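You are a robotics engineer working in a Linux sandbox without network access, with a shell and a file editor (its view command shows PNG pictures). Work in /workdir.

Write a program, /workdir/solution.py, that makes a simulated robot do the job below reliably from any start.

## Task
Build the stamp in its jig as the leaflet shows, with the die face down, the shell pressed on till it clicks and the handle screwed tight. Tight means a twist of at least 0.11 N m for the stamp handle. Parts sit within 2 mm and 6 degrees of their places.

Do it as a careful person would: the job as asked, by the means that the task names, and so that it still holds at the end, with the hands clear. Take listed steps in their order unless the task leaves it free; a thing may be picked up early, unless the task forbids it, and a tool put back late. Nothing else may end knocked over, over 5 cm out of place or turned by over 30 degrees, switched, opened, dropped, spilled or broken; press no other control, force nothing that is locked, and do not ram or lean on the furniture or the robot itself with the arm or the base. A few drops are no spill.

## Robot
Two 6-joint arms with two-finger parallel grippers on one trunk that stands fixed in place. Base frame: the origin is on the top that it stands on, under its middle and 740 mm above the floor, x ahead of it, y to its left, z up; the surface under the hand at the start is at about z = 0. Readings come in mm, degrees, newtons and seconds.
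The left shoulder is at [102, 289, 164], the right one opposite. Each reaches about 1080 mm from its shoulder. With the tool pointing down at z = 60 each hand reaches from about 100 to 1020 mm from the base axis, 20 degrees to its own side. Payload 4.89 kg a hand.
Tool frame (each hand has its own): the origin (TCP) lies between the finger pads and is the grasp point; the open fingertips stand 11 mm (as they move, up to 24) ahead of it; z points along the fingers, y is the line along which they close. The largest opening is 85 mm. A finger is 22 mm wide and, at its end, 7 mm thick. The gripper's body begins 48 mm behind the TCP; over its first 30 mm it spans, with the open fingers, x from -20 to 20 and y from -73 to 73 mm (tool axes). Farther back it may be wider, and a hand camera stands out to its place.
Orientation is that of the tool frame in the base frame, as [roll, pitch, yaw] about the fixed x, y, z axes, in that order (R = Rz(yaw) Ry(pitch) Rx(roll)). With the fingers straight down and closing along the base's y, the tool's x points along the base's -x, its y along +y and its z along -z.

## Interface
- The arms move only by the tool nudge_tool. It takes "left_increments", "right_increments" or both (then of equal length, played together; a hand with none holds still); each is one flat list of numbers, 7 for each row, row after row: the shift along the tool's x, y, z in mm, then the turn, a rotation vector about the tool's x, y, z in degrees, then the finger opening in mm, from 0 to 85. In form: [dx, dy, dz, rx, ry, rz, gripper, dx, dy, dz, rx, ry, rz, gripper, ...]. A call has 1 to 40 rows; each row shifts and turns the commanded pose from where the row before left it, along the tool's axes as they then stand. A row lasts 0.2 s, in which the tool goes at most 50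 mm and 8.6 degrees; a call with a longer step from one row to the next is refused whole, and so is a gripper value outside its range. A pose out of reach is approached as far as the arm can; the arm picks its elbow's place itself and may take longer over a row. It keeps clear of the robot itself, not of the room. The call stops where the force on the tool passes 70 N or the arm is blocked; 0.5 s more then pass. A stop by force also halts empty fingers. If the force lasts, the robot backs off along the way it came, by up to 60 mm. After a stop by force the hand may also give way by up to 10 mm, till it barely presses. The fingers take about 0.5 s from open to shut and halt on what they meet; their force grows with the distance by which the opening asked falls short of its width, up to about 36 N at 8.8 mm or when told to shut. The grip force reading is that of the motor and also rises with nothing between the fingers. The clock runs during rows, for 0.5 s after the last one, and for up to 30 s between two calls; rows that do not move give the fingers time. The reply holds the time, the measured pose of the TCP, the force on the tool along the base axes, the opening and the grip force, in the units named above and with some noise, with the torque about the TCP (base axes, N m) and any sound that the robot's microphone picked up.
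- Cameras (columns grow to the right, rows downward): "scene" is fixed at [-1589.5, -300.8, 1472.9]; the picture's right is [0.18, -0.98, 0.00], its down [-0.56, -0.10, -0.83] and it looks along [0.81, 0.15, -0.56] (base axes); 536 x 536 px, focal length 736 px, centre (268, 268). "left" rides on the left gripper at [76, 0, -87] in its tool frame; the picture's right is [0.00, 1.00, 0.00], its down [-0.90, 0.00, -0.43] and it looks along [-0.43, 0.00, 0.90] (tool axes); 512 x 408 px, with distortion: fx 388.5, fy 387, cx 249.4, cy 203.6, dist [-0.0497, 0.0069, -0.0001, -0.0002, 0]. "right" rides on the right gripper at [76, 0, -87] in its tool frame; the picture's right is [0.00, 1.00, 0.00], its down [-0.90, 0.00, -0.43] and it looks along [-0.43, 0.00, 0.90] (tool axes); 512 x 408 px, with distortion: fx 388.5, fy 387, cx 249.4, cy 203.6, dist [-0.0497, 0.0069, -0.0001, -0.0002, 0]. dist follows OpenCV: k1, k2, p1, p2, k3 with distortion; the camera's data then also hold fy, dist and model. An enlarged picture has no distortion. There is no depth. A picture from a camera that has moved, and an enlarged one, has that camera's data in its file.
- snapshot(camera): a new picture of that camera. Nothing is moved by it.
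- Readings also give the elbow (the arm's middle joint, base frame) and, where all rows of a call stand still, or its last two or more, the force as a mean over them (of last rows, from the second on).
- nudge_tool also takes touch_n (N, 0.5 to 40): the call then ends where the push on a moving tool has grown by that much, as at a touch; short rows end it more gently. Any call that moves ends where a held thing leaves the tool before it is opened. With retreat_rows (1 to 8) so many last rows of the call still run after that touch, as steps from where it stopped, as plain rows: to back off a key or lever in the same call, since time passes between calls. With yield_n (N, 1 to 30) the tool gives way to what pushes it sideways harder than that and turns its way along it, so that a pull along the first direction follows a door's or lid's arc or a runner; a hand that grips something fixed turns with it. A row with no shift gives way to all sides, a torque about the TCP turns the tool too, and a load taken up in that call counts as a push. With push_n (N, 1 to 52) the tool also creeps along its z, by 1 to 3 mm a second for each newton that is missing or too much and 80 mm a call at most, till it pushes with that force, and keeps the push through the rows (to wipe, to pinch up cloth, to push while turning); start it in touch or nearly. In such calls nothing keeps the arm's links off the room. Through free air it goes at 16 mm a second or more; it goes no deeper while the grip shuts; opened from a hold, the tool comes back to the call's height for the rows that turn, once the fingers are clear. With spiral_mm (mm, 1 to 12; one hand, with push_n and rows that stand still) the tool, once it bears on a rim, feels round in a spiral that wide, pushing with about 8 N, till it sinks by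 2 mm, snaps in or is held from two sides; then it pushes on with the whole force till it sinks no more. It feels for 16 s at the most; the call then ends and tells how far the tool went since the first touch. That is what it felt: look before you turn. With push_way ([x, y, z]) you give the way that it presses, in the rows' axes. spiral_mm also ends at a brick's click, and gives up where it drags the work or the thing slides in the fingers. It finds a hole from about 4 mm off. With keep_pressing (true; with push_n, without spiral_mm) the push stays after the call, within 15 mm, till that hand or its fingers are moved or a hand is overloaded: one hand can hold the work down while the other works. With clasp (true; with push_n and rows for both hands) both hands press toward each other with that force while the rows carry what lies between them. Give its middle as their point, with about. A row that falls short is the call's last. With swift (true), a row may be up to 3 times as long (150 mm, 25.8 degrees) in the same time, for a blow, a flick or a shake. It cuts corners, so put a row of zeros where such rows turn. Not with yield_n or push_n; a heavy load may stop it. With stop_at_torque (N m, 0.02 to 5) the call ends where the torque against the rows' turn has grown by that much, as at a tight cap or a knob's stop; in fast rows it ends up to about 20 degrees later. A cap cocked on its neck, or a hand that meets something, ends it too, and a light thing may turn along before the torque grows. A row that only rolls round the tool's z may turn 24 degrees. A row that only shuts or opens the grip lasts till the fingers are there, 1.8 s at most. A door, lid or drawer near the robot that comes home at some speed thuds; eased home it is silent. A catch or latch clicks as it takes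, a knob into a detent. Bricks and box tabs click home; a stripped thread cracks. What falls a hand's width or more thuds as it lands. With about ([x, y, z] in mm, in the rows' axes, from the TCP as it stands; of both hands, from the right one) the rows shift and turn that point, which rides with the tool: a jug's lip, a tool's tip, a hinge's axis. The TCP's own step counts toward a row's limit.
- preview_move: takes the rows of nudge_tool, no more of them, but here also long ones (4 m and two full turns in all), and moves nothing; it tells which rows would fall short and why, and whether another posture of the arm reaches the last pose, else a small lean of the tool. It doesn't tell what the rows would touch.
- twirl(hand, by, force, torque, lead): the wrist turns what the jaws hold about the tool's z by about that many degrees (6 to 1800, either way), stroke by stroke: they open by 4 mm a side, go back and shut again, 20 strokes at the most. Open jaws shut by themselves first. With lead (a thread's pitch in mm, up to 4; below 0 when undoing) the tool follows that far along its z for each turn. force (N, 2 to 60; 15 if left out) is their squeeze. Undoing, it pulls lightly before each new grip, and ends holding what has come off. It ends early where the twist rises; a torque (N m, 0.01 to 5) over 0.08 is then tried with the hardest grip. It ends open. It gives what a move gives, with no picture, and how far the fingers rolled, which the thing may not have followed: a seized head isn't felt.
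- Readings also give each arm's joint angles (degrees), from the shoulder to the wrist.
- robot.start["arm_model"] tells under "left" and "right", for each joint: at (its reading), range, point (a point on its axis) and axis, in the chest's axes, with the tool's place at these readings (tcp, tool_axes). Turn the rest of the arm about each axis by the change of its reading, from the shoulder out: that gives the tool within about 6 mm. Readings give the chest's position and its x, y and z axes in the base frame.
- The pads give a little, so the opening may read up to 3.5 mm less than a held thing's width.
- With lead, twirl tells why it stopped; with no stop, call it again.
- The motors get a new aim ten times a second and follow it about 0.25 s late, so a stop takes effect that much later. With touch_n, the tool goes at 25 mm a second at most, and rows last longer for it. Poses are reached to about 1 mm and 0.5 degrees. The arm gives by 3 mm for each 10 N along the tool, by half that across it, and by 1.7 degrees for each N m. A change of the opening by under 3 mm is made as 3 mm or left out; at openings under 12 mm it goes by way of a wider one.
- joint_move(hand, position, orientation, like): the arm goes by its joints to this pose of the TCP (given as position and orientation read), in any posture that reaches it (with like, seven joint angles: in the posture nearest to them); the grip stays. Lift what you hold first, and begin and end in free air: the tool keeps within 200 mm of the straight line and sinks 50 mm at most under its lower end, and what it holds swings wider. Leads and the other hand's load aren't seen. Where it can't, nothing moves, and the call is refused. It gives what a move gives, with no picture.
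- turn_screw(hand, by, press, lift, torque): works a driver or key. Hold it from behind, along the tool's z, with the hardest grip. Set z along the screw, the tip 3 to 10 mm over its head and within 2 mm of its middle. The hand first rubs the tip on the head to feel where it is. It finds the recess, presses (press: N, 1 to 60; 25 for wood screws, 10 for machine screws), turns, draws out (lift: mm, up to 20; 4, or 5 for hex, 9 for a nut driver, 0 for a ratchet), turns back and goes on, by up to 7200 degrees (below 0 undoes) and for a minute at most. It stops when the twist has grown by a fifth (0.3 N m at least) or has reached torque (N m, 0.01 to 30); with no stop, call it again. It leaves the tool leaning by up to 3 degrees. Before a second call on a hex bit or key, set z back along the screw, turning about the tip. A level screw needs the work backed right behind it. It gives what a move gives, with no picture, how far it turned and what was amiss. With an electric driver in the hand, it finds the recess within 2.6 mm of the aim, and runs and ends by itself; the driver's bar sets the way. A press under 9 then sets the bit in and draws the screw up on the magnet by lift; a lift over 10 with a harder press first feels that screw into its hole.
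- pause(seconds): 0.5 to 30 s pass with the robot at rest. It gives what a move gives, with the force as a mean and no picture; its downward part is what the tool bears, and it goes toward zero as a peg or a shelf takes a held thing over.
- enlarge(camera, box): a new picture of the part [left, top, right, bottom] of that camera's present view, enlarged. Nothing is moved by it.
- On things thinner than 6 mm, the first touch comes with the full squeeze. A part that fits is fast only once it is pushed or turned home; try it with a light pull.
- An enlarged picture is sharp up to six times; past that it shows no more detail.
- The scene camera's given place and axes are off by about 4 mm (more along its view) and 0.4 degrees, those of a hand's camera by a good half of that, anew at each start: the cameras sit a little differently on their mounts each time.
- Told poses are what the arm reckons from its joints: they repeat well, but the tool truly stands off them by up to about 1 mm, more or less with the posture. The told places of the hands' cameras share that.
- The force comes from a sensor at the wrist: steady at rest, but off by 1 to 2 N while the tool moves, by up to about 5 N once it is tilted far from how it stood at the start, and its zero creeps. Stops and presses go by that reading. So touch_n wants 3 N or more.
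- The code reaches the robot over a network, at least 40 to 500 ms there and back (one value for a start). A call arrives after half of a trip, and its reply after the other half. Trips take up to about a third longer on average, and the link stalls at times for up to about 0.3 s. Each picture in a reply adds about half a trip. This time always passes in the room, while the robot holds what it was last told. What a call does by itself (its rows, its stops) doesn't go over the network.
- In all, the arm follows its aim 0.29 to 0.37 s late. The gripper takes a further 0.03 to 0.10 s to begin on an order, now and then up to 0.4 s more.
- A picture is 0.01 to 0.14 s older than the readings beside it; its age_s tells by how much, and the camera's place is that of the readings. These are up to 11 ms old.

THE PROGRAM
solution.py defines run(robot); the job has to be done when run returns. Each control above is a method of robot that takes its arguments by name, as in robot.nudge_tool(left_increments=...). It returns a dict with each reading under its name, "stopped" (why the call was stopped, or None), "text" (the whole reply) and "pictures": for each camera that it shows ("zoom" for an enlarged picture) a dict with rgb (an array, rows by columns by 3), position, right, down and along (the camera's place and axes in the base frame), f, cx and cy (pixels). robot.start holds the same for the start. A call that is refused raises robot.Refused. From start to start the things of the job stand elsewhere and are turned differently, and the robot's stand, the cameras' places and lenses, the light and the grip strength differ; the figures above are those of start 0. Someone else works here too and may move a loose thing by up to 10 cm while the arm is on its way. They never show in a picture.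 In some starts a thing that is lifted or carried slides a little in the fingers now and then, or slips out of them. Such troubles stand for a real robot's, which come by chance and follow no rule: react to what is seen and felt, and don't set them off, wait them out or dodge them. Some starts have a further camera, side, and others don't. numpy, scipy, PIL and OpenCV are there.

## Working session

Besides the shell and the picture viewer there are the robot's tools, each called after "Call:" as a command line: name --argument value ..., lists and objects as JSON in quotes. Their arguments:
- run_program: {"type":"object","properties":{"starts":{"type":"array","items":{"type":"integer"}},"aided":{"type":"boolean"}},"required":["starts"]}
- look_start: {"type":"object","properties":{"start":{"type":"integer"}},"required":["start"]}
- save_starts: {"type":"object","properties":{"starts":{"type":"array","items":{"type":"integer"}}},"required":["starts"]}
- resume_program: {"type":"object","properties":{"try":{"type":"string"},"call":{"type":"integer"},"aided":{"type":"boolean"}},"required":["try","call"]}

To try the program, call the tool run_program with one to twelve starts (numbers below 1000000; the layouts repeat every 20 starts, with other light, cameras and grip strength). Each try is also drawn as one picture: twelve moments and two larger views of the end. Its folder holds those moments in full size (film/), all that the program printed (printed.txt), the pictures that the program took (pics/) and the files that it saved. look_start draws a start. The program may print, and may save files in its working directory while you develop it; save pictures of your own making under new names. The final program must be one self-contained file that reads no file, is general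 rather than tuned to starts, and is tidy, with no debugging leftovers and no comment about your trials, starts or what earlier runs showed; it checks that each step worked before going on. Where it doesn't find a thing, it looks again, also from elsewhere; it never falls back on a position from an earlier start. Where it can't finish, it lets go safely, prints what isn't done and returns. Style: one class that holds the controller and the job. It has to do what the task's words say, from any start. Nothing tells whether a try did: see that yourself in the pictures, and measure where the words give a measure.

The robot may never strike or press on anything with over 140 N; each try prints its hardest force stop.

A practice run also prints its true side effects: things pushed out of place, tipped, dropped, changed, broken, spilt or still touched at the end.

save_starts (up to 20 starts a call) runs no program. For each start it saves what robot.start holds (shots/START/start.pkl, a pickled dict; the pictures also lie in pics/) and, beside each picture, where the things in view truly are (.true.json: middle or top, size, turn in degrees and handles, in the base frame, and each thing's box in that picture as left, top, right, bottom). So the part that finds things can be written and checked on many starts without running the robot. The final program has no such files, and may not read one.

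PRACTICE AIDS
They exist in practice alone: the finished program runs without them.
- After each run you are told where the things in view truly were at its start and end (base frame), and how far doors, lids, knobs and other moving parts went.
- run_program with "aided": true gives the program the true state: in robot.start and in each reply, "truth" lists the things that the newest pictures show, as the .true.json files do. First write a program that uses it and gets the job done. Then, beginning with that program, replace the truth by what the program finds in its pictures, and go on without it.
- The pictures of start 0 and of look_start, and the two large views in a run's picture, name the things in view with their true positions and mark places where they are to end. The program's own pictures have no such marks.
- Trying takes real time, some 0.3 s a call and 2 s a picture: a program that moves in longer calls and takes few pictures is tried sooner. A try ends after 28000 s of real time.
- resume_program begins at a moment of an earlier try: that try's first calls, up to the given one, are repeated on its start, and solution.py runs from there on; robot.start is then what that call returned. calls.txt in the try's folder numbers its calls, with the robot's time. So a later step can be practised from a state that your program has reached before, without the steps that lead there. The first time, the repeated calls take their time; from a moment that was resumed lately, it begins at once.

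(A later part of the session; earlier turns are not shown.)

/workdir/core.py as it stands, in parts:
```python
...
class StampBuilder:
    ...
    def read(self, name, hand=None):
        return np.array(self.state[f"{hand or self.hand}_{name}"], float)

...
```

```bash
cd /workdir && wc -l core.py && diff core.py core_039.py && echo same && sed -n 1,330p core.py
```

```text
948 core.py
same
"""Builds the stamp in its jig: frame, die, felt, shell and handle.

Lengths are in mm and angles in degrees. A stop of the tool is (x, y, z, yaw, pitch); at yaw 0 and
pitch 0 the fingers point down, close along y, and the hand's camera is on the robot's side.
"""
from itertools import product
from types import SimpleNamespace

import cv2
import numpy as np
from scipy.ndimage import gaussian_filter1d, maximum_filter1d, median_filter
from scipy.spatial import ConvexHull
from scipy.spatial.transform import Rotation
from scipy.stats import qmc

X, Y, Z = np.eye(3)
SIDE = {"left": 1, "right": -1}
OTHER = {"left": "right", "right": "left"}
STILL = (0,) * 6
TRIES = 12           # for each part
HUB = 110            # height of the tool between jobs
COLLAR = 28          # top of the frame's collar in the jig
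STUD = 46            # top of the shell's stud in the jig
PITCH = 1.25         # of the handle's thread
TWIST = 0.17         # N m
SLANT = 35           # pitch of the tool before it tips a thing over,
TIPPED = -50         # and after
LOW, HIGH = -3, 2    # how far from its height a seated part may be felt
JAM = 1.6            # a part that is borne this much too high has met a rim

# In the jig, the heights of each part's underside as it is put in and of its top, and the opening to feel for that top;
# the grips in order of preference, as (turn from the long side, width, height of the fingertips).
PARTS = {
    "frame": SimpleNamespace(seat=12, top=COLLAR, feel=46, grips=((90, 54.2, 9.3), (0, 38, 2.5))),
    "die": SimpleNamespace(seat=12, top=22, feel=16, grips=((90, 48, 4.3), (0, 28, 4.3))),
    "felt": SimpleNamespace(seat=22, top=31, feel=24, grips=((90, 48, 3.5), (0, 28, 3.5))),
    "shell": SimpleNamespace(seat=20.2, top=37.5, feel=30, grips=((90, 60, 5), (0, 40, 5))),
    "handle": SimpleNamespace(seat=43.1, top=94.4, feel=4, grips=((0, 30, 35), (90, 30, 35))),
}
STANDS = np.array([(0, 0, 0), (60, 420, 0), (60, -420, 0)])    # the robot's mast and its arms' feet
SHAPES = {"handle": ("lying handle", "handle")}

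# Views of the table as (x, y towards the other arm, z, pitch).
SURVEY = ((302, 0, 359, -25), (302, 190, 359, -25), (302, -190, 359, -25), (300, -120, 330, -5),
          (300, 120, 330, -5), (340, 300, 330, -10), (210, 0, 350, -30), (210, -130, 340, -35),
          (220, 150, 340, -35), (380, -300, 330, -10), (380, 60, 350, -25), (400, 330, 340, -35))


class StampBuilder:
    def __init__(self, robot):
        self.robot = robot
        self.state = robot.start
        self.hand = "right"
        self.opening = dict.fromkeys(SIDE, 85.0)
        self.swing = dict.fromkeys(SIDE)
        self.cameras = {hand: self.mounting(hand) for hand in SIDE}
        self.models = self.make_models()
        self.spread = qmc.Sobol(6, seed=0).random(4096) * 2 - 1
        self.dice = np.random.default_rng(0)
        self.todo = list(PARTS)
        self.things = {}
        self.jigs = {}
        self.slack = np.zeros(3)
        self.held = None
        self.left_at = None
        self.heard = ""

    # Geometry

    @staticmethod
    def turn(axis, degrees):
        return Rotation.from_euler(axis, degrees, degrees=True).as_matrix()

    @staticmethod
    def heading(axes):
        return np.degrees(np.arctan2(-axes[0, 1], axes[1, 1]))

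    @staticmethod
    def fold(degrees, period=180):
        return (degrees + period / 2) % period - period / 2

    @staticmethod
    def tip(opening):
        """How far the fingertips stand ahead of the tool's origin."""
        return np.sqrt(57 ** 2 - (opening / 2 - 6) ** 2) - 33

    @staticmethod
    def thing(shape, place, axes):
        return SimpleNamespace(shape=shape, place=np.array(place, float), axes=axes)

    @staticmethod
    def block(x, y, z):
        return np.array(list(product(x, y, z)), float)

    @staticmethod
    def mirrored(*pieces):
        return [np.array(piece) * (a, b, 1) for piece in pieces for a in (1, -1) for b in (1, -1)]

    def attitude(self, yaw, pitch=0):
        return self.turn("z", yaw) @ self.turn("y", 180 - pitch)

    def make_models(self):
        """Each thing on z = 0 with its long side along x: its convex solids, its colour, the least score
        of a sighting, lines drawn on it, more corners that take up room, and the colour in the middle
        of its top (1) or underside (-1) that tells the two apart."""
        def slab(length, width, *z):
            return self.block((-length / 2, length / 2), (-width / 2, width / 2), z)

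        def ring(radius, z, count=20):
            angles = np.linspace(0, 2 * np.pi, count + 1)
            return np.c_[radius * np.cos(angles), radius * np.sin(angles), np.full(count + 1, z)]

        def model(solids, cue=None, least=1, lines=(), more=(), up=Z, badge=None):
            return SimpleNamespace(solids=solids, cue=cue, least=least, lines=lines, up=up, badge=badge,
                                   corners=np.vstack([*solids, *more]))

        rings = [ring(*step) for step in ((11.8, 0), (12.1, 10), (9.2, 15), (9.3, 24), (14.5, 34.6),
                                          (15.5, 47), (14.1, 52.4), (12.2, 55))]
        handle = [np.r_[low, high] for low, high in zip(rings, rings[1:])]
        frame = self.mirrored(
            self.block((24.4, 29), (0, 19), (0, 7.3)), self.block((0, 29), (14.4, 19), (0, 7.3)),
            self.block((22.15, 25), (0, 15), (0, 3)), self.block((0, 25), (12.15, 15), (0, 3)),
            self.block((24.4, 27.1), (0, 17.1), (7, 15.5)), self.block((11.1, 27.1), (14.4, 17.1), (7, 15.5)))
        jig = self.mirrored(
            [(0, 41.7, 11.7), (57.7, 41.7, 11.7), (57.7, 0, 11.7)],
            [(31.3, 0, 18), (31.3, 26.5, 18), (36.4, 26.5, 18), (36.4, 0, 18)],
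            [(29.4, 21.4, 18), (13.2, 21.4, 18), (13.2, 26.5, 18), (29.4, 26.5, 18)],
            ring(3.6, 12.3, 10) + (49.2, 33.1, 0))
        lying = self.turn("y", 85)
        return {
            "jig": model([], "light", 0.55, jig, [slab(116, 84, 0, 12)]),
            "walls": model([slab(73, 53, 12, 18)]),
            "frame": model(frame, "black", 0.7),
            "die": model([slab(47.9, 27.9, 3.2, 9.7)], "grey", 0.82, more=[slab(44, 24, 0)], badge=("red", -1)),
            "felt": model([slab(47.9, 27.8, 0.4, 8.7)], "red", 0.86),
            "shell": model([np.r_[slab(60, 40, 0, 13.7), slab(57.8, 37.6, 17.5)]], "red", 0.72,
                           [ring(12.1, 19)], [ring(4, 26.7)], badge=("gold", 1)),
            "handle": model(handle, "red", 0.78),
            "lying handle": model([(s - 43 * Z) @ lying.T + 15 * Z for s in handle], "red", 0.76, up=lying @ Z),
        }

    def solids(self, thing):
        return [solid @ thing.axes.T + thing.place for solid in self.models[thing.shape].solids]

    def corners(self, thing):
        return self.models[thing.shape].corners @ thing.axes.T + thing.place

    def middle(self, thing):
        corners = self.models[thing.shape].corners
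        return thing.axes @ (corners.min(0) + corners.max(0)) / 2 + thing.place

    def up(self, thing):
        return thing.axes @ self.models[thing.shape].up

    def ready(self, thing):
        """Whether a part stands upright on the table."""
        return self.up(thing)[2] > 0.93 and thing.place[2] < 4

    def stood(self, name, thing):
        """A part as it stands once it has settled upright on the table."""
        return self.thing(name, self.middle(thing) * (1, 1, 0), self.turn("z", self.heading(thing.axes)))

    def skin(self, shape):
        """Points spread evenly over a model's surface, and their normals."""
        hulls = [ConvexHull(solid) for solid in self.models[shape].solids]
        corners = np.vstack([hull.points[hull.simplices] for hull in hulls])
        areas = np.linalg.norm(np.cross(corners[:, 1] - corners[:, 0], corners[:, 2] - corners[:, 0]), axis=1)
        share, a, b = self.spread[:, :3].T / 2 + 0.5
        index = np.searchsorted(np.cumsum(areas) / areas.sum(), share)
        points = np.einsum("cp,pck->pk", [1 - a ** 0.5, a ** 0.5 * (1 - b), a ** 0.5 * b], corners[index])
        normals = np.vstack([hull.equations[:, :3] for hull in hulls])[index]
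        beyond = np.c_[points + 0.2 * normals, np.ones(len(points))]
        outer = np.all([(beyond @ hull.equations.T).max(1) > 0 for hull in hulls], 0)
        return points[outer], normals[outer]

    def gaps(self, points):
        """For each known thing, how far the points are outside its footprint."""
        sides = [ConvexHull(self.corners(thing)[:, :2]).equations for thing in self.things.values()]
        return np.array([(points[:, :2] @ side[:, :2].T + side[:, 2]).max(1) for side in sides])

    def floor(self, points, margin):
        """The height of the tallest known thing within a margin of each point."""
        tops = [self.corners(thing)[:, 2].max() for thing in self.things.values()]
        return ((self.gaps(points) < margin).T * tops).max(1)

    # Arms

    def read(self, name, hand=None):
        return np.array(self.state[f"{hand or self.hand}_{name}"], float)

    def tool(self, hand=None):
        return self.read("position", hand), self.turn("xyz", self.read("orientation", hand))

    def here(self, hand=None):
        """The tool's present stop, its yaw counted as far as the wrist is wound."""
        (place, axes), joints = self.tool(hand), self.read("joint angles", hand)
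        wound = SIDE[hand or self.hand] * (joints[-1] - joints[0])
        return np.r_[place, wound + self.fold(self.heading(axes) - wound, 360),
                     np.degrees(np.arctan2(-axes[2, 0], -axes[2, 2]))]

    def call(self, control, **arguments):
        self.state = getattr(self.robot, control)(**arguments)
        self.heard += str(self.state.get("heard") or "")
        return self.state

    def route(self, stops, hand, step, arc):
        (place, axes), last, rows = self.tool(hand), self.here(hand), []
        for stop in np.array(stops, float):
            count = int(max(np.linalg.norm((stop - last)[:3]) / step, np.linalg.norm((stop - last)[3:]) / arc)) + 1
            for point in np.linspace(last, stop, count + 1)[1:]:
                aim = self.attitude(*point[3:])
                roll = Rotation.from_matrix(axes.T @ aim).as_rotvec(degrees=True)
                rows.append([*(point[:3] - place) @ axes, *roll])
                place, axes = point[:3], aim
            last = stop
        return rows

    def increments(self, rows, hand):
        return {f"{hand}_increments": [float(v) for row in rows for v in (*row, self.opening[hand])]}

    def play(self, rows, hand=None, **options):
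        """Runs the rows; false if they were stopped."""
        for first in range(0, len(rows), 40):
            self.call("nudge_tool", **self.increments(rows[first:first + 40], hand or self.hand), **options)
            if self.state["stopped"]:
                return False
        return True

    def move(self, *stops, hand=None, step=45):
        """Goes along the stops; false if the tool did not get to the last."""
        going = self.play(self.route(stops, hand, step, 7.5) + [STILL] * 2, hand)
        return going and np.abs(self.here(hand) - stops[-1]).max() < 8

    def reaches(self, *stops):
        rows = self.route(stops, self.hand, 300, 60)
        return self.robot.preview_move(**self.increments(rows, self.hand))["text"].startswith("every row")

    def shift(self, way, step=20, **options):
        count = int(np.linalg.norm(way) / step) + 1
        return self.play([[*way @ self.tool()[1] / count, 0, 0, 0]] * count + [STILL] * 2, **options)

    def to_height(self, z, step=20, **options):
        return self.shift((z - self.here()[2]) * Z, step, **options)

    def rise(self, z=HUB):
        for _ in range(2):
            if self.here()[2] < z - 2:
                self.to_height(z)

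    def settle(self, stop):
        """Brings the tool closely to a stop; the arm answers small corrections only after a detour."""
        for _ in range(8):
            miss = np.array(stop) - self.here()
            if np.linalg.norm(miss[:2]) < 0.4 and abs(miss[3]) < 0.5:
                break
            aim = self.here() + miss * (0.6 if np.abs(miss).max() < 1 else 1)
            if not self.move(aim + (2, 2, 2, 1, 0), aim):
                return False
        return True

    def grip(self, opening):
        self.opening[self.hand] = float(np.clip(opening, 0, 85))
        self.play([STILL] * 4)

    def swing_to(self, hand, swing):
        """Folds an arm up over its shoulder, turned outwards by swing; None brings it back to work."""
        def folded(angle):
            x, y, _ = self.turn("z", angle) @ (220 - max(0, angle - 90), -127, 0) + (60, 420, 0)
            return x, SIDE[hand] * y, 670, SIDE[hand] * angle, 0

        start, gate = self.swing[hand], (400, SIDE[hand] * 420, 600, 0, 0)
        if start == swing:
            return
        stops = [folded(angle) for angle in np.linspace(start or 0, swing or 0, 6)]
        if start is None:
            stops = [(*self.here(hand)[:2], 400, 0, 0), gate] + stops
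        if swing is None:
            stops += [gate, (320, 0, 350, 0, 0)]
        if not self.move(*stops, hand=hand):
            raise RuntimeError(f"the {hand} arm was stopped on its way")
        self.swing[hand] = swing

    def use(self, hand, swing=90):
        self.rise()
        self.swing_to(OTHER[hand], swing)
        self.swing_to(hand, None)
        self.hand = hand
        if hand not in self.jigs:
            self.calibrate()

    # Pictures

    def mounting(self, hand):
        picture, (place, axes) = self.robot.start["pictures"][hand], self.tool(hand)
        return dict(picture, position=(np.array(picture["position"]) - place) @ axes,
                    axes=np.array([picture[key] for key in ("right", "down", "along")]) @ axes)

    def view(self, centre=None, half=50):
        """A picture from the working hand: whole, or enlarged to half this size round a point."""
        camera, (place, axes) = self.cameras[self.hand], self.tool()
        pose = dict(position=place + axes @ camera["position"], axes=camera["axes"] @ axes.T,
                    tool=(place, axes), opening=self.read("grip_width"))
        if centre is None:
            return dict(self.robot.snapshot(camera=self.hand)["pictures"][self.hand], **pose)
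        middle = self.project(dict(camera, **pose), centre)
        size = half * camera["f"] / np.linalg.norm(centre - pose["position"])
        box = np.clip(np.r_[middle - size, middle + size], 0, camera["rgb"].shape[1::-1] * 2)
        return dict(self.robot.enlarge(camera=self.hand, box=box.astype(int).tolist())["pictures"]["zoom"], **pose)

    @staticmethod
    def project(view, points):
        local = (points - view["position"]) @ view["axes"].T
        flat = local[..., :2] / np.maximum(local[..., 2:], 10)
        k1, k2 = view.get("dist", (0, 0))[:2]
        square = np.minimum((flat ** 2).sum(-1, keepdims=True), 2)
        flat = flat * (1 + k1 * square + k2 * square ** 2)
        return flat * (view["f"], view.get("fy", view["f"])) + (view["cx"], view["cy"])

    @staticmethod
    def sample(image, pixels):
        return cv2.remap(image, np.float32(pixels), None, cv2.INTER_LINEAR, borderMode=cv2.BORDER_REPLICATE)

    @staticmethod
    def cue(view, name):
        """An image in which things of one colour stand out by more than 1, whatever the light."""
        weights = {"red": (3.3, -1.65, -1.65), "black": (-1.1, -1.1, -1.1), "grey": (-7.5, -7.5, 11.25),
                   "blue": (-12.5, -12.5, 25), "gold": (0, 1.2, -1.2), "light": (4, 4, 4)}[name]
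        return np.log(np.float32(view["rgb"]) + 10) @ np.float32(weights)

    def cover(self, view, solids):
```

```bash
cd /workdir && sed -n 330,680p core.py
```

```text
    def cover(self, view, solids):
        mask = np.zeros(view["rgb"].shape[:2], np.float32)
        for solid in solids:
            cv2.fillConvexPoly(mask, cv2.convexHull(np.int32(self.project(view, solid) * 16)), 1, shift=4)
        return mask

    def hidden(self, view, screens=()):
        """Where the picture's border, the fingers or further solids are in the way."""
        (place, axes), y, z = view["tool"], view["opening"] / 2, self.tip(view["opening"])
        finger = (self.block((-12, 12), (y - 1, y + 9), (z + 1, z - 38)),
                  np.r_[self.block((-14, 14), (y + 2, y + 13), [z - 14]),
                        self.block((-20, 20), (y, y + 36), (z - 42, z - 55))])
        mask = self.cover(view, [s * (1, side, 1) @ axes.T + place for s in finger for side in (1, -1)] + list(screens))
        mask[[0, -1]] = mask[:, [0, -1]] = 1
        return mask

    def outline(self, view, shape, place, axes):
        """Points on a model's silhouette and lines: in space, in the picture, their normals, which is which."""
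        model = self.models[shape]
        solids = [solid @ axes.T + place for solid in model.solids]
        hulls = [s[cv2.convexHull(np.float32(self.project(view, s)), returnPoints=False)[:, 0]] for s in solids]
        lines = [np.r_[hull, hull[:1]] for hull in hulls] + [line @ axes.T + place for line in model.lines]
        starts, ways = np.vstack([line[:-1] for line in lines]), np.vstack([np.diff(line, axis=0) for line in lines])
        lengths = np.linalg.norm(ways, axis=1)
        ends = np.cumsum(lengths)
        marks = np.arange(0.5, ends[-1], 2)
        index = np.searchsorted(ends, marks)
        points = starts[index] + ways[index] * (1 - (ends[index] - marks) / lengths[index])[:, None]
        pixels = self.project(view, points)
        along = self.project(view, points + 0.01 * ways[index]) - pixels
        normals = along[:, ::-1] * (1, -1) / (np.linalg.norm(along, axis=1, keepdims=True) + 1e-9)
        rim = index < sum(map(len, hulls))
        outer = ~rim | (self.sample(self.cover(view, solids), [pixels + 2 * normals])[0] < 0.5)
        return points[outer], pixels[outer], normals[outer], rim[outer]

    def agreement(self, view, thing, screens, twists, blur):
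        """For each small twist of a model, how much of its outline lies on edges; and how much is in sight."""
        image = view["likeness"] * 3 if "likeness" in view else self.cue(view, self.models[thing.shape].cue)
        marks = self.outline(view, thing.shape, thing.place, thing.axes)
        seen = self.sample(self.hidden(view, screens), [marks[1]])[0] == 0
        if seen.sum() < 12:
            return np.zeros(len(twists)), 0
        points, pixels, normals, rim = (mark[seen] for mark in marks)
        moves = np.eye(6)[:, None, :3] + np.cross(np.eye(6)[:, None, 3:], points - thing.place)
        slopes = ((self.project(view, points + 0.001 * moves) - pixels) * normals).sum(-1) / 0.001
        offsets = np.rint(2 * twists @ slopes).astype(int)
        scale = view["f"] / np.linalg.norm(thing.place - view["position"])
        span, sigma = np.abs(offsets).max() + int(6 * scale) + 4, 2 * max(blur * scale, 0.8)
        profiles = self.sample(image, pixels[:, None] + np.arange(-span, span + 1)[:, None] / 2 * normals[:, None])
        edges = -2.5 * sigma * gaussian_filter1d(profiles, sigma, order=1)
        edges = np.where(rim[:, None], np.maximum(edges, 0), np.abs(edges))
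        edges /= np.maximum(edges.max(1, keepdims=True), 1)
        return edges[np.arange(len(edges)), offsets + span].mean(1), seen.mean()

    def fit(self, views, guess, shifts, turns=(), screens=()):
        """Lays a model on the pictures' edges, within the given shifts and turns of a guess."""
        freedom = np.array([np.r_[s, 0, 0, 0] for s in shifts] + [np.r_[0, 0, 0, np.radians(t)] for t in turns])
        thing = SimpleNamespace(**vars(guess))
        for size, blur in ((1, 1), (0.35, 0.6), (0.12, 0.4), (0.05, 0.3)):
            twists = size * self.spread[:16 * 4 ** len(freedom), :len(freedom)] @ freedom
            scores, seen = zip(*(self.agreement(view, thing, screens, twists, blur) for view in views))
            scores = np.average(scores, 0, np.add(seen, 1e-6))
            twist = np.average(twists, 0, np.exp((scores - scores.max()) / 0.005))
            thing.place, thing.axes = thing.place + twist[:3], Rotation.from_rotvec(twist[3:]).as_matrix() @ thing.axes
        thing.score, thing.seen = scores.max(), np.mean(seen)
        return thing

    def spot(self, view, shape):
        """The places on the table where a picture shows a model."""
        model = self.models[shape]
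        solids = model.solids or [np.vstack(model.lines)]
        image = self.cue(view, "blue" if shape == "jig" else model.cue)
        ground = median_filter(cv2.resize(image, None, fx=1 / 12, fy=1 / 12, interpolation=cv2.INTER_AREA), 15)
        image = cv2.GaussianBlur(image - cv2.resize(ground, image.shape[::-1]), (0, 0), 1)
        image = np.clip(image, 0, 3 if shape == "frame" else 2) * (1 - self.hidden(view))
        cells = np.moveaxis(np.mgrid[-30:630:3, -480:480:3, 0:1][..., 0], 0, -1).astype(float)
        plan = self.sample(image, self.project(view, cells + np.vstack(solids)[:, 2].max() / 2 * Z))
        above = dict(position=3000 * Z, axes=np.array([Y, X, -Z]), f=1000, cx=27, cy=27, rgb=np.zeros((55, 55)))
        yaws = range(0, {"lying handle": 360, "handle": 1}.get(shape, 180), 10)
        matches = []
        for yaw in yaws:
            inside = self.cover(above, [solid @ self.turn("z", yaw).T for solid in solids])
            around = cv2.dilate(inside, np.ones((7, 7))) - inside
            matches.append(cv2.filter2D(plan, -1, inside / inside.sum() - around / around.sum()))
        best, found = np.max(matches, 0), []
        for _ in range(4):
            cell = np.unravel_index(best.argmax(), best.shape)
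            if best[cell] < 0.8:
                break
            yaw = yaws[np.argmax([match[cell] for match in matches])]
            guess = self.thing(shape, cells[cell], self.turn("z", yaw))
            found.append(self.fit([view], guess, (7 * X, 7 * Y), [12 * Z]))
            best[np.linalg.norm(cells - cells[cell], axis=-1) < 40] = 0
        return [thing for thing in found if thing.score > model.least and thing.seen > 0.7]

    def search(self, names):
        """Looks from one place after another till two views agree on each thing, which a print can't fake."""
        self.things = {name: thing for name, thing in self.things.items() if name not in names}
        sightings = []
        self.rise()
        self.grip(85)
        for x, y, z, pitch in SURVEY:
            missing = [name for name in names if name not in self.things]
            stop = (x, -SIDE[self.hand] * y, z, 0, pitch)
            if not missing or not self.reaches(stop):
                continue
            self.move(stop)
            view, earlier = self.view(), list(sightings)
            for name in missing:
                found = [thing for shape in SHAPES.get(name, [name]) for thing in self.spot(view, shape)]
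                sightings += found
                for thing in sorted(found, key=lambda thing: thing.score):
                    if any(old.shape == thing.shape and np.linalg.norm(old.place - thing.place) < 7 for old in earlier):
                        self.things[name] = thing
        self.move((320, 0, 300, 0, 0))

    def find(self, name, near):
        """Where a part is: as remembered, or else near where something went wrong, or else anywhere."""
        thing = self.things.pop(name, None)
        if near is not None:
            thing = self.locate(name, near)
        for hand in (self.hand, OTHER[self.hand]):
            if thing is None:
                self.use(hand)
                self.search(self.todo)
                thing = self.things.pop(name, None)
                if thing is None:
                    thing = self.locate(name, self.site(0))
                elif near is not None:
                    thing = self.locate(name, thing.place) or thing
        if thing is None:
            raise RuntimeError(f"the {name} is nowhere to be seen")
        return thing

    def calibrate(self):
        """Sees the jig from four sides, which gives its place and the error of the camera's mount."""
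        for _ in range(3):
            if "jig" not in self.things:
                self.search(["jig"])
            if "jig" not in self.things:
                continue
            place, axes, error = self.things["jig"].place.copy(), self.things["jig"].axes, np.zeros(3)
            self.grip(85)
            views = []
            for yaw in (90, 0, -90, -180):
                self.move((*place[:2], 100, SIDE[self.hand] * yaw, 0))
                views.append(self.view(place, 72))
            system = np.vstack([np.c_[X, Y, -view["tool"][1]] for view in views])
            for shifts in ((10 * X, 10 * Y), (4 * X, 4 * Y, 6 * Z), (2 * X, 2 * Y)):
                fits = [self.fit([dict(view, position=view["position"] + view["tool"][1] @ error)],
                                 self.thing("jig", place, axes), shifts, [2 * Z]) for view in views]
                measured = np.concatenate([fit.place for fit in fits])
                solution = np.linalg.lstsq(system, measured, rcond=None)[0]
                place[:2], error = solution[:2], error + solution[2:]
                axes = Rotation.from_matrix([fit.axes for fit in fits]).mean().as_matrix()
            if np.abs(system @ solution - measured).max() < 1 and np.mean([fit.score for fit in fits]) > 0.5:
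                self.cameras[self.hand]["position"] += error
                self.jigs[self.hand] = np.r_[place[:2], self.heading(axes)]
                self.things.update({name: self.thing(name, place, axes) for name in ("jig", "walls")})
                return
            del self.things["jig"]
        raise RuntimeError("the jig could not be made out")

    def likeness(self, view, shape):
        """How much each pixel looks like a part, from 0 to 1; a half where that can't be told."""
        def taken(colour):
            solids = [solid for thing in self.things.values() if self.models[thing.shape].cue == colour
                      for solid in self.solids(thing)]
            return cv2.dilate(self.cover(view, solids), np.ones((5, 5)))

        cues = [self.cue(view, name) for name in ("red", "black", "blue")]
        red, dark, blue = (cv2.GaussianBlur(cue - np.median(cue), (0, 0), 1) for cue in cues)
        if shape == "frame":
            image = np.clip(np.minimum((dark - 2) / 1.5, 2 - red), 0, 1)
        elif shape == "die":
            image = np.clip(np.min([(blue + 1.5 * dark - 3.8) / 1.2, blue - 0.8, 2 - red], 0), 0, 1)
            image *= 1 - taken("black") * np.clip(dark - 2.8, 0, 0.6)
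            printed = cv2.dilate(red, np.ones((7, 7))) > 0.6
            image = np.where(printed, cv2.morphologyEx(image, cv2.MORPH_CLOSE, np.ones((21, 21))), image)
        else:
            image = np.clip(red / 2, 0, 1) * (1 - taken("red") / 2)
        return np.where(self.hidden(view) > 0, np.float32(0.5), image)

    def enclose(self, views, shape, centre):
        """The pose near a centre in which a model's silhouettes hold most of the likeness."""
        def blurred(size):
            images = [cv2.blur(view["likeness"], (size, size)) for view in views]
            return [np.pad(image[1:-1, 1:-1], 1, constant_values=0.2) - 0.5 for image in images]

        cells = np.moveaxis(np.mgrid[-110:110:4, -110:110:4, 4:72:4], 0, -1).reshape(55, -1, 3) + np.r_[centre[:2], 0]
        fill = [self.sample(image, self.project(view, cells)) for view, image in zip(views, blurred(15))]
        clear = np.linalg.norm((cells[..., None, :] - STANDS)[..., :2], axis=-1).min(-1) > 85
        chances = (np.exp(12 * np.mean(fill, 0, float)) * clear).ravel()
        places = self.dice.choice(cells.reshape(-1, 3), 4000, p=chances / chances.sum())
        level_or_not = np.tile([(0, 0, 1, 1), (1, 1, 1, 1)], (2000, 1))
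        turns = Rotation.from_quat(self.dice.normal(size=(4000, 4)) * level_or_not)
        (points, normals), images = self.skin(shape), blurred(3)
        for size in np.geomspace(7, 1, 10):
            count, back = int(130 + 300 / size), np.swapaxes(turns.as_matrix(), 1, 2)
            spots, faces = (points[:count] - points.mean(0)) @ back + places[:, None], normals[:count] @ back
            scores = 0.05 * np.minimum(spots[..., 2].min(1), 0)
            for view, image in zip(views, images):
                rays = view["position"] - places
                shown = np.abs(np.einsum("npk,nk->np", faces, rays / np.linalg.norm(rays, axis=1)[:, None]))
                scores += (shown * self.sample(image, self.project(view, spots))).mean(1)
            parents = np.repeat(np.argsort(-scores)[:50], 12)
            steps = self.dice.normal(0, size, (600, 6)) * np.tile(np.linspace(0, 1, 12), 50)[:, None]
            places, turns = places[parents] + steps[:, :3], Rotation.from_rotvec(steps[:, 3:] / 18) * turns[parents]
        return self.thing(shape, places[0] - turns[0].apply(points.mean(0)), turns[0].as_matrix())

    def facing(self, view, thing):
        """1 if the face that a view shows of a part is the one that its pose says, -1 if not, else 0."""
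        model, ray = self.models[thing.shape], view["position"] - thing.place
        slope = thing.axes[:, 2] @ ray / np.linalg.norm(ray)
        if not model.badge or abs(slope) < 0.4:
            return 0
        height = np.vstack(model.solids)[:, 2].max() * (slope > 0)
        pixels = self.project(view, self.block(range(-8, 9), range(-4, 5), [height]) @ thing.axes.T + thing.place)
        if self.sample(self.hidden(view), [pixels]).any():
            return 0
        image = self.cue(view, model.badge[0])
        shown = self.sample(image, [pixels]).mean() - np.median(image) > 0.45
        return 1 if shown == (slope * model.badge[1] > 0) else -1

    def locate(self, name, centre):
        """Finds a part near a centre in whatever pose it has fallen; None if it isn't there."""
        self.rise()
        self.opening[self.hand] = 85
        views = []
        for yaw in (-115, -60, 0, 60, 115):
            stop = (*centre[:2] + 60 * self.attitude(yaw)[:2, 0], 130, yaw, 0)
            if self.reaches(stop) and self.move(stop):
                views.append(self.view())
        return self.pose(views, name, centre) if len(views) > 2 else None

    def pose(self, views, name, centre):
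        """The pose that agrees best with the views, tried either way up; a poor match is sought anew."""
        views = [dict(view, likeness=self.likeness(view, name)) for view in views]
        guesses = []
        for _ in range(3):
            found = self.enclose(views, name, centre)
            over = found.axes * (1, -1, -1)
            for guess in found, self.thing(name, found.place + (found.axes - over) @ self.skin(name)[0].mean(0), over):
                for size in (1, 0.6):
                    guess = self.fit(views, guess, 4 * size * np.eye(3), 9 * size * np.eye(3))
                guesses.append(guess)
            if max(guess.score for guess in guesses) > 0.5:
                break
        thing = max(guesses, key=lambda guess: guess.score + guess.axes[2, 2] / 25
                    + np.mean([self.facing(view, guess) for view in views]) / 2)
        if thing.score < 0.35:
            return None
        return self.stood(name, thing) if self.ready(thing) else thing

    # Handling

    def site(self, z, turn=0):
        """The stop over the stamp's middle, with the tool turned so far from its long side."""
        x, y, yaw = self.jigs[self.hand] + self.slack
        return np.array([x, y, z, self.fold(yaw + turn), 0])

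    def free_spot(self):
        """A stop on the bare table, with room across it for the hand to lean."""
        side = SIDE[self.hand]
        spots = self.block(np.arange(140, 380, 20), np.arange(-240, 241, 20), [0])
        room = np.min([self.gaps(spots + y * Y).min(0) + abs(y) / 4 for y in range(-120, 121, 40)], 0)
        costs = np.linalg.norm(spots - (200, -80 * side, 0), axis=1) - 20 * np.minimum(room, 58)
        stops = [np.r_[spot, 90 * side, 0] for spot in spots[np.argsort(costs)[:40]]]
        ways = np.array([(0, 0, HUB, -180, 0), (0, 0, 30, -180, 0), (0, -40, HUB, 0, SLANT), (0, -40, 50, 0, SLANT),
                         (0, 40, 40, 0, TIPPED)]) * (1, side, 1, side, 1)
        return next((stop for stop in stops if self.reaches(*stop + ways)), stops[0])

    def under_fingers(self, place, yaw, width, spare):
        across = np.outer((1, -1), width / 2 + np.linspace(0, spare / 2 + 8, 5)).ravel()
        return self.block(np.linspace(-11, 11, 5), across, [0]) @ self.turn("z", yaw).T + place

    def proper_grips(self, thing):
        """The grips on an upright part with which it goes into the jig."""
        for (rank, (turn, width, tips)), spare in product(enumerate(PARTS[thing.shape].grips), (16, 8)):
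            yaw = self.heading(thing.axes) + turn
            room = self.gaps(self.under_fingers(thing.place, yaw, width, spare)).min()
            if room > 1:
                yield thing.place + tips * Z, yaw, width, spare, rank - 3 * min(room, 5)

    def rough_grips(self, thing):
        """The grips on a part that lies anyhow; the more of it comes between the pads, the better."""
        points, up = self.skin(thing.shape)[0] @ thing.axes.T + thing.place, self.up(thing)
        ways = [(np.cross(Z, up), 0)]
        if abs(up[2]) > 0.7:
            ways = [(way, 8 * abs(way[2])) for way in thing.axes.T[:2]] + [(np.cross(Z, up), 15)]
        for (way, cost), offset, spare in product(ways, (0, -8, 8, -16, 16), (16, 8)):
            yaw = np.degrees(np.arctan2(-way[0], way[1]))
            axes = self.turn("z", yaw)
            across = points @ axes[:, 1]
            widest = np.mean([points[side > side.max() - 3].mean(0) for side in (across, -across)], 0)
            place = widest * (1, 1, 0) + offset * axes[:, 0]
            _, y, z = ((points - place) @ axes)[np.abs((points - place) @ axes[:, 0]) < 11].T
            if len(y) < 50:
                continue
            place += (y.min() + y.max()) / 2 * axes[:, 1]
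            faces = z[y < y.min() + 3], z[y > y.max() - 3]
            floor = self.floor(self.under_fingers(place, yaw, np.ptp(y), spare), 1).max()
            tips = max(floor + 1.5, min(face.min() for face in faces) + 1, min(face.max() for face in faces) - 17)
            area = min(np.sum(face > tips) for face in faces)
            if area > 10:
                yield place + tips * Z, yaw, np.ptp(y), spare, cost + abs(offset) / 8 - 4 * np.log(area)

    def grips(self, thing, about=None):
        """The ways to take a thing from above, the best first; with about, those near that yaw."""
        proper = list(self.proper_grips(thing)) if self.ready(thing) else []
        found = [SimpleNamespace(place=place, yaw=turned, width=width, opening=width + spare, proper=bool(proper),
                                 cost=cost - spare / 4 + abs(turned) / 120)
                 for place, yaw, width, spare, cost in proper or self.rough_grips(thing)
                 for turned in self.fold(yaw) + np.array([0, -180, 180])
                 if abs(turned) < 200 and (about is None or abs(turned - about) < 45)]
        return sorted(found, key=lambda grip: grip.cost)

    def choose_grip(self, thing):
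        """The best grip that an arm reaches; changes arms where the present one can't."""
        grips = self.grips(thing)[:16]
        if not grips:
            return None
        far = "right" if thing.place[1] > 0 else "left"
        for hand, swing in ((self.hand, self.swing[OTHER[self.hand]]), (OTHER[self.hand], 90), (far, -30), (far, 120)):
            self.use(hand, swing)
            self.move(self.site(HUB, 90))
            for grip in grips:
                low = grip.place[2] + self.tip(grip.width)
                if self.reaches(*((*grip.place[:2], z, grip.yaw, 0) for z in (HUB, low))):
                    return grip
        raise RuntimeError(f"the {thing.shape} is out of reach")

    def look_at(self, thing, yaw):
        """Measures a thing on the table from just above it; None if it isn't there, or not that way up."""
        middle = self.middle(thing)
        self.opening[self.hand] = 85
        self.move((*middle[:2], HUB, yaw, 0), (*middle[:2], 80 + middle[2], yaw, 0))
        view = self.view(middle, 55)
        thing = self.fit([view], thing, (10 * X, 10 * Y), [15 * Z])
        return thing if thing.score > 0.65 and self.facing(view, thing) >= 0 else None

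    def holding(self):
        return self.opening[self.hand] + 3 < self.read("grip_width") < self.held.width + 2

    def seize(self, thing, grip, stop):
        """Comes down along the fingers to a stop, shuts them on a thing and notes where it sits in them."""
        way = 35 * self.attitude(*stop[3:])[:, 2]
        self.opening[self.hand] = min(grip.opening, 85)
        if not (self.move(stop - np.r_[way, 0, 0]) and self.shift(stop[:3] - self.here()[:3], 4, touch_n=6)):
            return False
        self.grip(grip.width - 10)
```

```bash
cd /workdir && sed -n 680,1100p core.py
```

```text
        self.grip(grip.width - 10)
        place, axes = self.tool()
        self.held = self.thing(thing.shape, (thing.place - place) @ axes * (1, 0, 1), axes.T @ thing.axes)
        self.held.width, self.held.proper, self.held.origin = grip.width, grip.proper, self.here()
        if not self.holding():
            self.release()
        return self.held is not None

    def release(self):
        """Opens the fingers, and tells how the thing lay in them."""
        (place, axes), held = self.tool(), self.held
        self.grip(held.width + 18)
        self.held, self.left_at = None, place
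        return self.thing(held.shape, place + axes @ held.place, axes @ held.axes)

    def pick(self, thing):
        """Takes a thing from above."""
        grip = self.choose_grip(thing)
        if grip and (self.ready(thing) or thing.shape == "lying handle"):
            thing = self.look_at(thing, grip.yaw)
            grip = thing and next(iter(self.grips(thing, grip.yaw)), None)
        elif grip:
            self.move((*grip.place[:2], HUB, grip.yaw, 0))
        return bool(grip) and self.seize(thing, grip, np.r_[grip.place + self.tip(grip.width) * Z, grip.yaw, 0])

    def hang(self, stop):
        """How far the held thing and the fingertips reach below the tool's origin at a stop."""
        points = np.r_[self.corners(self.held), self.block((-11, 11), [0], [self.tip(self.held.width)])]
        return -(points @ self.attitude(*stop[3:])[2]).min()

    def carry(self, stop):
        """Takes the held thing over a stop, keeping it just clear of what lies below; false if it was lost."""
        start = self.here()
        span = np.abs(stop - start)
        stops = np.linspace(start, stop, int(max(np.hypot(*span[:2]) / 24, np.hypot(*span[3:]) / 7)) + 2)
        unseen = STUD if set(self.todo[1:]) - set(self.things) else 6
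        floor = maximum_filter1d(np.maximum(self.floor(stops, 50), unseen), 3)
        stops[:, 2] = floor + 8 + [self.hang(point) for point in stops]
        stops[:2, 2] = np.maximum(stops[:2, 2], start[2] + 8)
        if self.to_height(stops[0, 2], 10) and self.move(*stops[1:]) and self.holding():
            return True
        if self.holding():
            self.rise(self.held.origin[2] + STUD + 8)
            self.move(np.r_[self.held.origin[:2], self.here()[2], self.held.origin[3:]])
            self.set_down()
        else:
            self.release()
            self.left_at[:2] -= (self.left_at - start[:3])[:2] * min(0.5, 40 / (np.hypot(*span[:2]) + 1))
        return False

    def set_down(self):
        """Lowers the held thing till it is borne, and lets go."""
        low = self.hang(self.here())
        for _ in range(2):
            if self.here()[2] > low + 3:
                self.to_height(low - 4, 2, touch_n=4)
        return self.release()

    def tip_over(self, thing):
        """Takes a thing on the free spot at a slant and turns it upright, or from its back onto its side."""
        yaw, tilt = 90 * SIDE[self.hand], np.degrees(np.arccos(max(self.up(thing)[2], -1)))
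        pitch = max(TIPPED, SLANT + 90 - tilt) if tilt > 125 else TIPPED
        self.rise()
        if thing.shape == "lying handle":
            thing = self.look_at(self.thing(thing.shape, thing.place * (1, 1, 0), thing.axes), yaw)
        grip = thing and next(iter(self.grips(thing, yaw)), None)
        if not grip:
            return None
        pads = np.r_[grip.place[:2], max(grip.place[2] + 8, 13.5)]
        stop = np.r_[pads - (self.tip(grip.width) - 7) * self.attitude(grip.yaw, SLANT)[:, 2], grip.yaw, SLANT]
        self.move((*stop[:2], HUB, *stop[3:]))
        if not (self.seize(thing, grip, stop) and self.carry(np.r_[pads, yaw, pitch])):
            return None
        thing = self.set_down()
        self.grip(grip.width + 30)
        self.shift(-45 * self.tool()[1][:, 2])
        self.move((*self.here()[:2], HUB + 15, yaw, pitch + 15), (*pads[:2], HUB + 15, yaw / 2, 0))
        return thing

    def put_right(self, name):
        """Lays the held part on a free spot, and tips it there unless its top is up."""
        stop = self.free_spot()
        if (self.attitude(stop[3]) @ self.up(self.held))[1] * SIDE[self.hand] > 0:
            stop[3] *= -1
        thing = self.set_down() if self.carry(stop) else None
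        for _ in range(2):
            if thing and self.up(thing)[2] < 0.7:
                thing = self.tip_over(thing)
        if thing and name == "handle":
            self.things[name] = self.stood(name, thing)

    # The job

    def probe(self, name):
        """Feels with both fingertips how much higher a part stands in the jig than it should."""
        part = PARTS[name]
        level = part.top + self.tip(part.feel)
        self.opening[self.hand] = part.feel
        self.move(self.site(level + max(STUD + 8 - part.top, 12), 90))
        self.to_height(level + 2 * LOW, 2, touch_n=5)
        return self.here()[2] - level

    def tamp(self):
        """With the fingertips on a part, presses it down and rubs it to and fro, which slides it off a ledge."""
        rows = [(*0.9 * sign * axis, 0, 0, 0) for axis in (X, Y) for sign in np.repeat((1, -1, -1, 1), 4)]
        self.shift(-3 * Z, 1)
        self.play([STILL] * 4 + rows + [STILL] * 2, push_n=5)

    def seated(self, name):
        """Checks by sight and by touch that a part lies in its place."""
        self.rise(95)
        self.opening[self.hand] = 85
        self.move(self.site(100, 90))
        x, y, yaw = self.jigs[self.hand]
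        thing = self.thing(name, (x, y, PARTS[name].seat), self.turn("z", yaw))
        if name != "die":
            walls = self.mirrored(self.block((29.4, 36.4), (0, 26.5), (12, 18)),
                                  self.block((13, 30), (19.4, 26.5), (12, 18)))
            seen = self.fit([self.view(self.middle(thing))], thing, (5 * X, 5 * Y), [8 * Z],
                            [wall @ thing.axes.T + (x, y, 0) for wall in walls])
            slack = np.r_[seen.place[:2] - (x, y), self.fold(self.heading(seen.axes) - yaw)]
            if seen.score < 0.5 or np.linalg.norm(slack[:2]) > 2 or abs(slack[2]) > 3:
                return False
            if name != "felt":
                self.slack = slack
        excess = self.probe(name)
        for _ in range(3):
            if 1.3 < excess < 10:
                self.tamp()
                excess = self.probe(name)
        if not LOW < excess < HIGH:
            return False
        self.things[name] = thing
        return name != "shell" or self.click(name)

    def click(self, name):
        """With the fingertips on a part, presses harder step by step till the shell is heard to snap."""
        idle, level = self.read("contact_force")[2], self.here()[2]
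        while self.heard.rfind("snap") <= self.heard.rfind("pop"):
            if self.read("contact_force")[2] - idle > 45 or self.here()[2] < level - 5:
                raise RuntimeError("the shell did not click")
            self.shift(-2 * Z, 1)
        self.rise(level + 15)
        if not LOW < self.probe(name) < HIGH:
            raise RuntimeError(f"the {name} does not sit at its height")
        return True

    def roll(self, step, count, **options):
        """Turns the held handle about the stud, following the thread."""
        place, axes = self.tool()
        about = (self.site(place[2])[:3] - place) @ axes
        rows = [[0, 0, PITCH * step / 360, 0, 0, step]] * count + [STILL] * 3
        return self.play(rows, about=about.tolist(), **options)

    def twist(self):
        return np.mean([self.call("pause", seconds=0.5)[f"{self.hand}_ft_torque"][2] for _ in range(5)])

    def tighten(self):
        """Takes the handle and turns it in small steps till the wrist feels the twist; false if it turns freely."""
        idle = self.twist()
        self.grip(20)
        for step in range(24):
            self.roll(2, 1)
            twist = self.twist() - idle
            if twist > TWIST or step > 2 and twist < 0.04:
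                break
        return twist > TWIST

    def screw(self):
        """Turns the held handle home in half turns, and tightens it; false if it fell off."""
        start = np.r_[self.site(self.here()[2])[:3], 90, 0]
        for _ in range(16):
            self.shift(-1.5 * Z)
            free = self.roll(6, round((self.here()[3] + 90) / 6), stop_at_torque=0.08)
            start[2] -= PITCH * (start[3] - self.here()[3]) / 360
            self.grip(46)
            self.move(start)
            self.settle(start)
            if not free and self.tighten():
                self.release()
                self.rise(start[2] + 30)
                self.probe("handle")
                return self.click("handle")
            self.grip(20)
            if not self.holding():
                self.release()
                return False
        raise RuntimeError("the handle did not screw down tight")

    def retake(self):
        """Takes hold of a handle that is felt to stand on the stud."""
        part = PARTS["handle"]
        _, width, tips = part.grips[0]
        stop = np.r_[self.site(part.seat + tips + self.tip(width))[:3], 90, 0]
        self.rise(stop[2] + 35)
        if not HIGH < self.probe("handle") < 9:
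            return False
        self.rise(stop[2] + 35)
        grip = SimpleNamespace(width=width, opening=width + 16, proper=True)
        return self.seize(self.thing("handle", self.site(part.seat)[:3], np.eye(3)), grip, stop)

    def insert(self, name):
        """Lowers the held part into its place and keeps hold of it; where it stays jammed, it is put back,
        unless the shell has snapped on, for then the whole stamp could come along."""
        stop, origin = self.site(0, 0 if abs(self.held.axes[0, 0]) > 0.7 else 90), self.held.origin
        if name == "handle":
            stop[3] = 90
        elif abs(stop[3]) > 80 and stop[3] * origin[3] < 0:
            stop[3] += np.copysign(180, origin[3])
        stop[:2] -= (self.attitude(stop[3]) @ self.held.place)[:2]
        if name in ("die", "felt"):
            rest = goal = COLLAR + 0.7 + self.tip(self.held.width)
        else:
            rest = origin[2] + PARTS[name].seat
            goal = rest - 2
        if not self.carry(stop):
            return
        stop[2] = self.here()[2]
        if self.settle(stop):
            self.to_height(goal, 2, touch_n=5)
            if self.holding() and self.here()[2] > rest + JAM:
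                self.play([STILL] * 3, push_n=8, spiral_mm=3)
        jammed = self.here()[2] > rest + (5 if name in ("frame", "shell") else JAM)
        if not self.holding():
            self.release()
        elif jammed and "snap" not in self.heard and self.carry(origin):
            self.set_down()

    def install(self, name):
        """Works on a part, as it is found to lie, till it is in its place."""
        near = None
        for _ in range(TRIES):
            thing = self.find(name, near)
            self.left_at = self.middle(thing)
            picked = self.pick(thing)
            if picked and self.held.proper:
                self.insert(name)
            elif picked:
                self.put_right(name)
            if self.held and name != "handle":
                self.release()
            at_jig = np.hypot(*(self.left_at - self.site(0)[:3])[:2]) < 45
            if name == "handle":
                done = (self.held or at_jig and self.retake()) and self.screw()
            else:
                done = at_jig and self.seated(name)
            if done:
                return
            near = self.left_at if name not in self.things and (picked or near is None) else None
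        raise RuntimeError(f"the {name} would not go into its place")

    def build(self):
        try:
            for hand in SIDE:
                self.move((*self.here(hand)[:2], 400, 0, 0), hand=hand)
            self.use("right")
            while self.todo:
                self.install(self.todo[0])
                del self.todo[0]
            print("The stamp is built.")
        except (RuntimeError, self.robot.Refused) as trouble:
            print(f"Not done: {', '.join(self.todo)} ({trouble}).")
            if self.held:
                self.set_down()
        self.rise(200)


def run(robot):
    StampBuilder(robot).build()
```

```bash
cd /workdir && cp core.py solution.py && python -c "import ast;ast.parse(open('solution.py').read())" && grep -n "truth\|open(\|pickle" solution.py; echo checked
```

```text
checked
```

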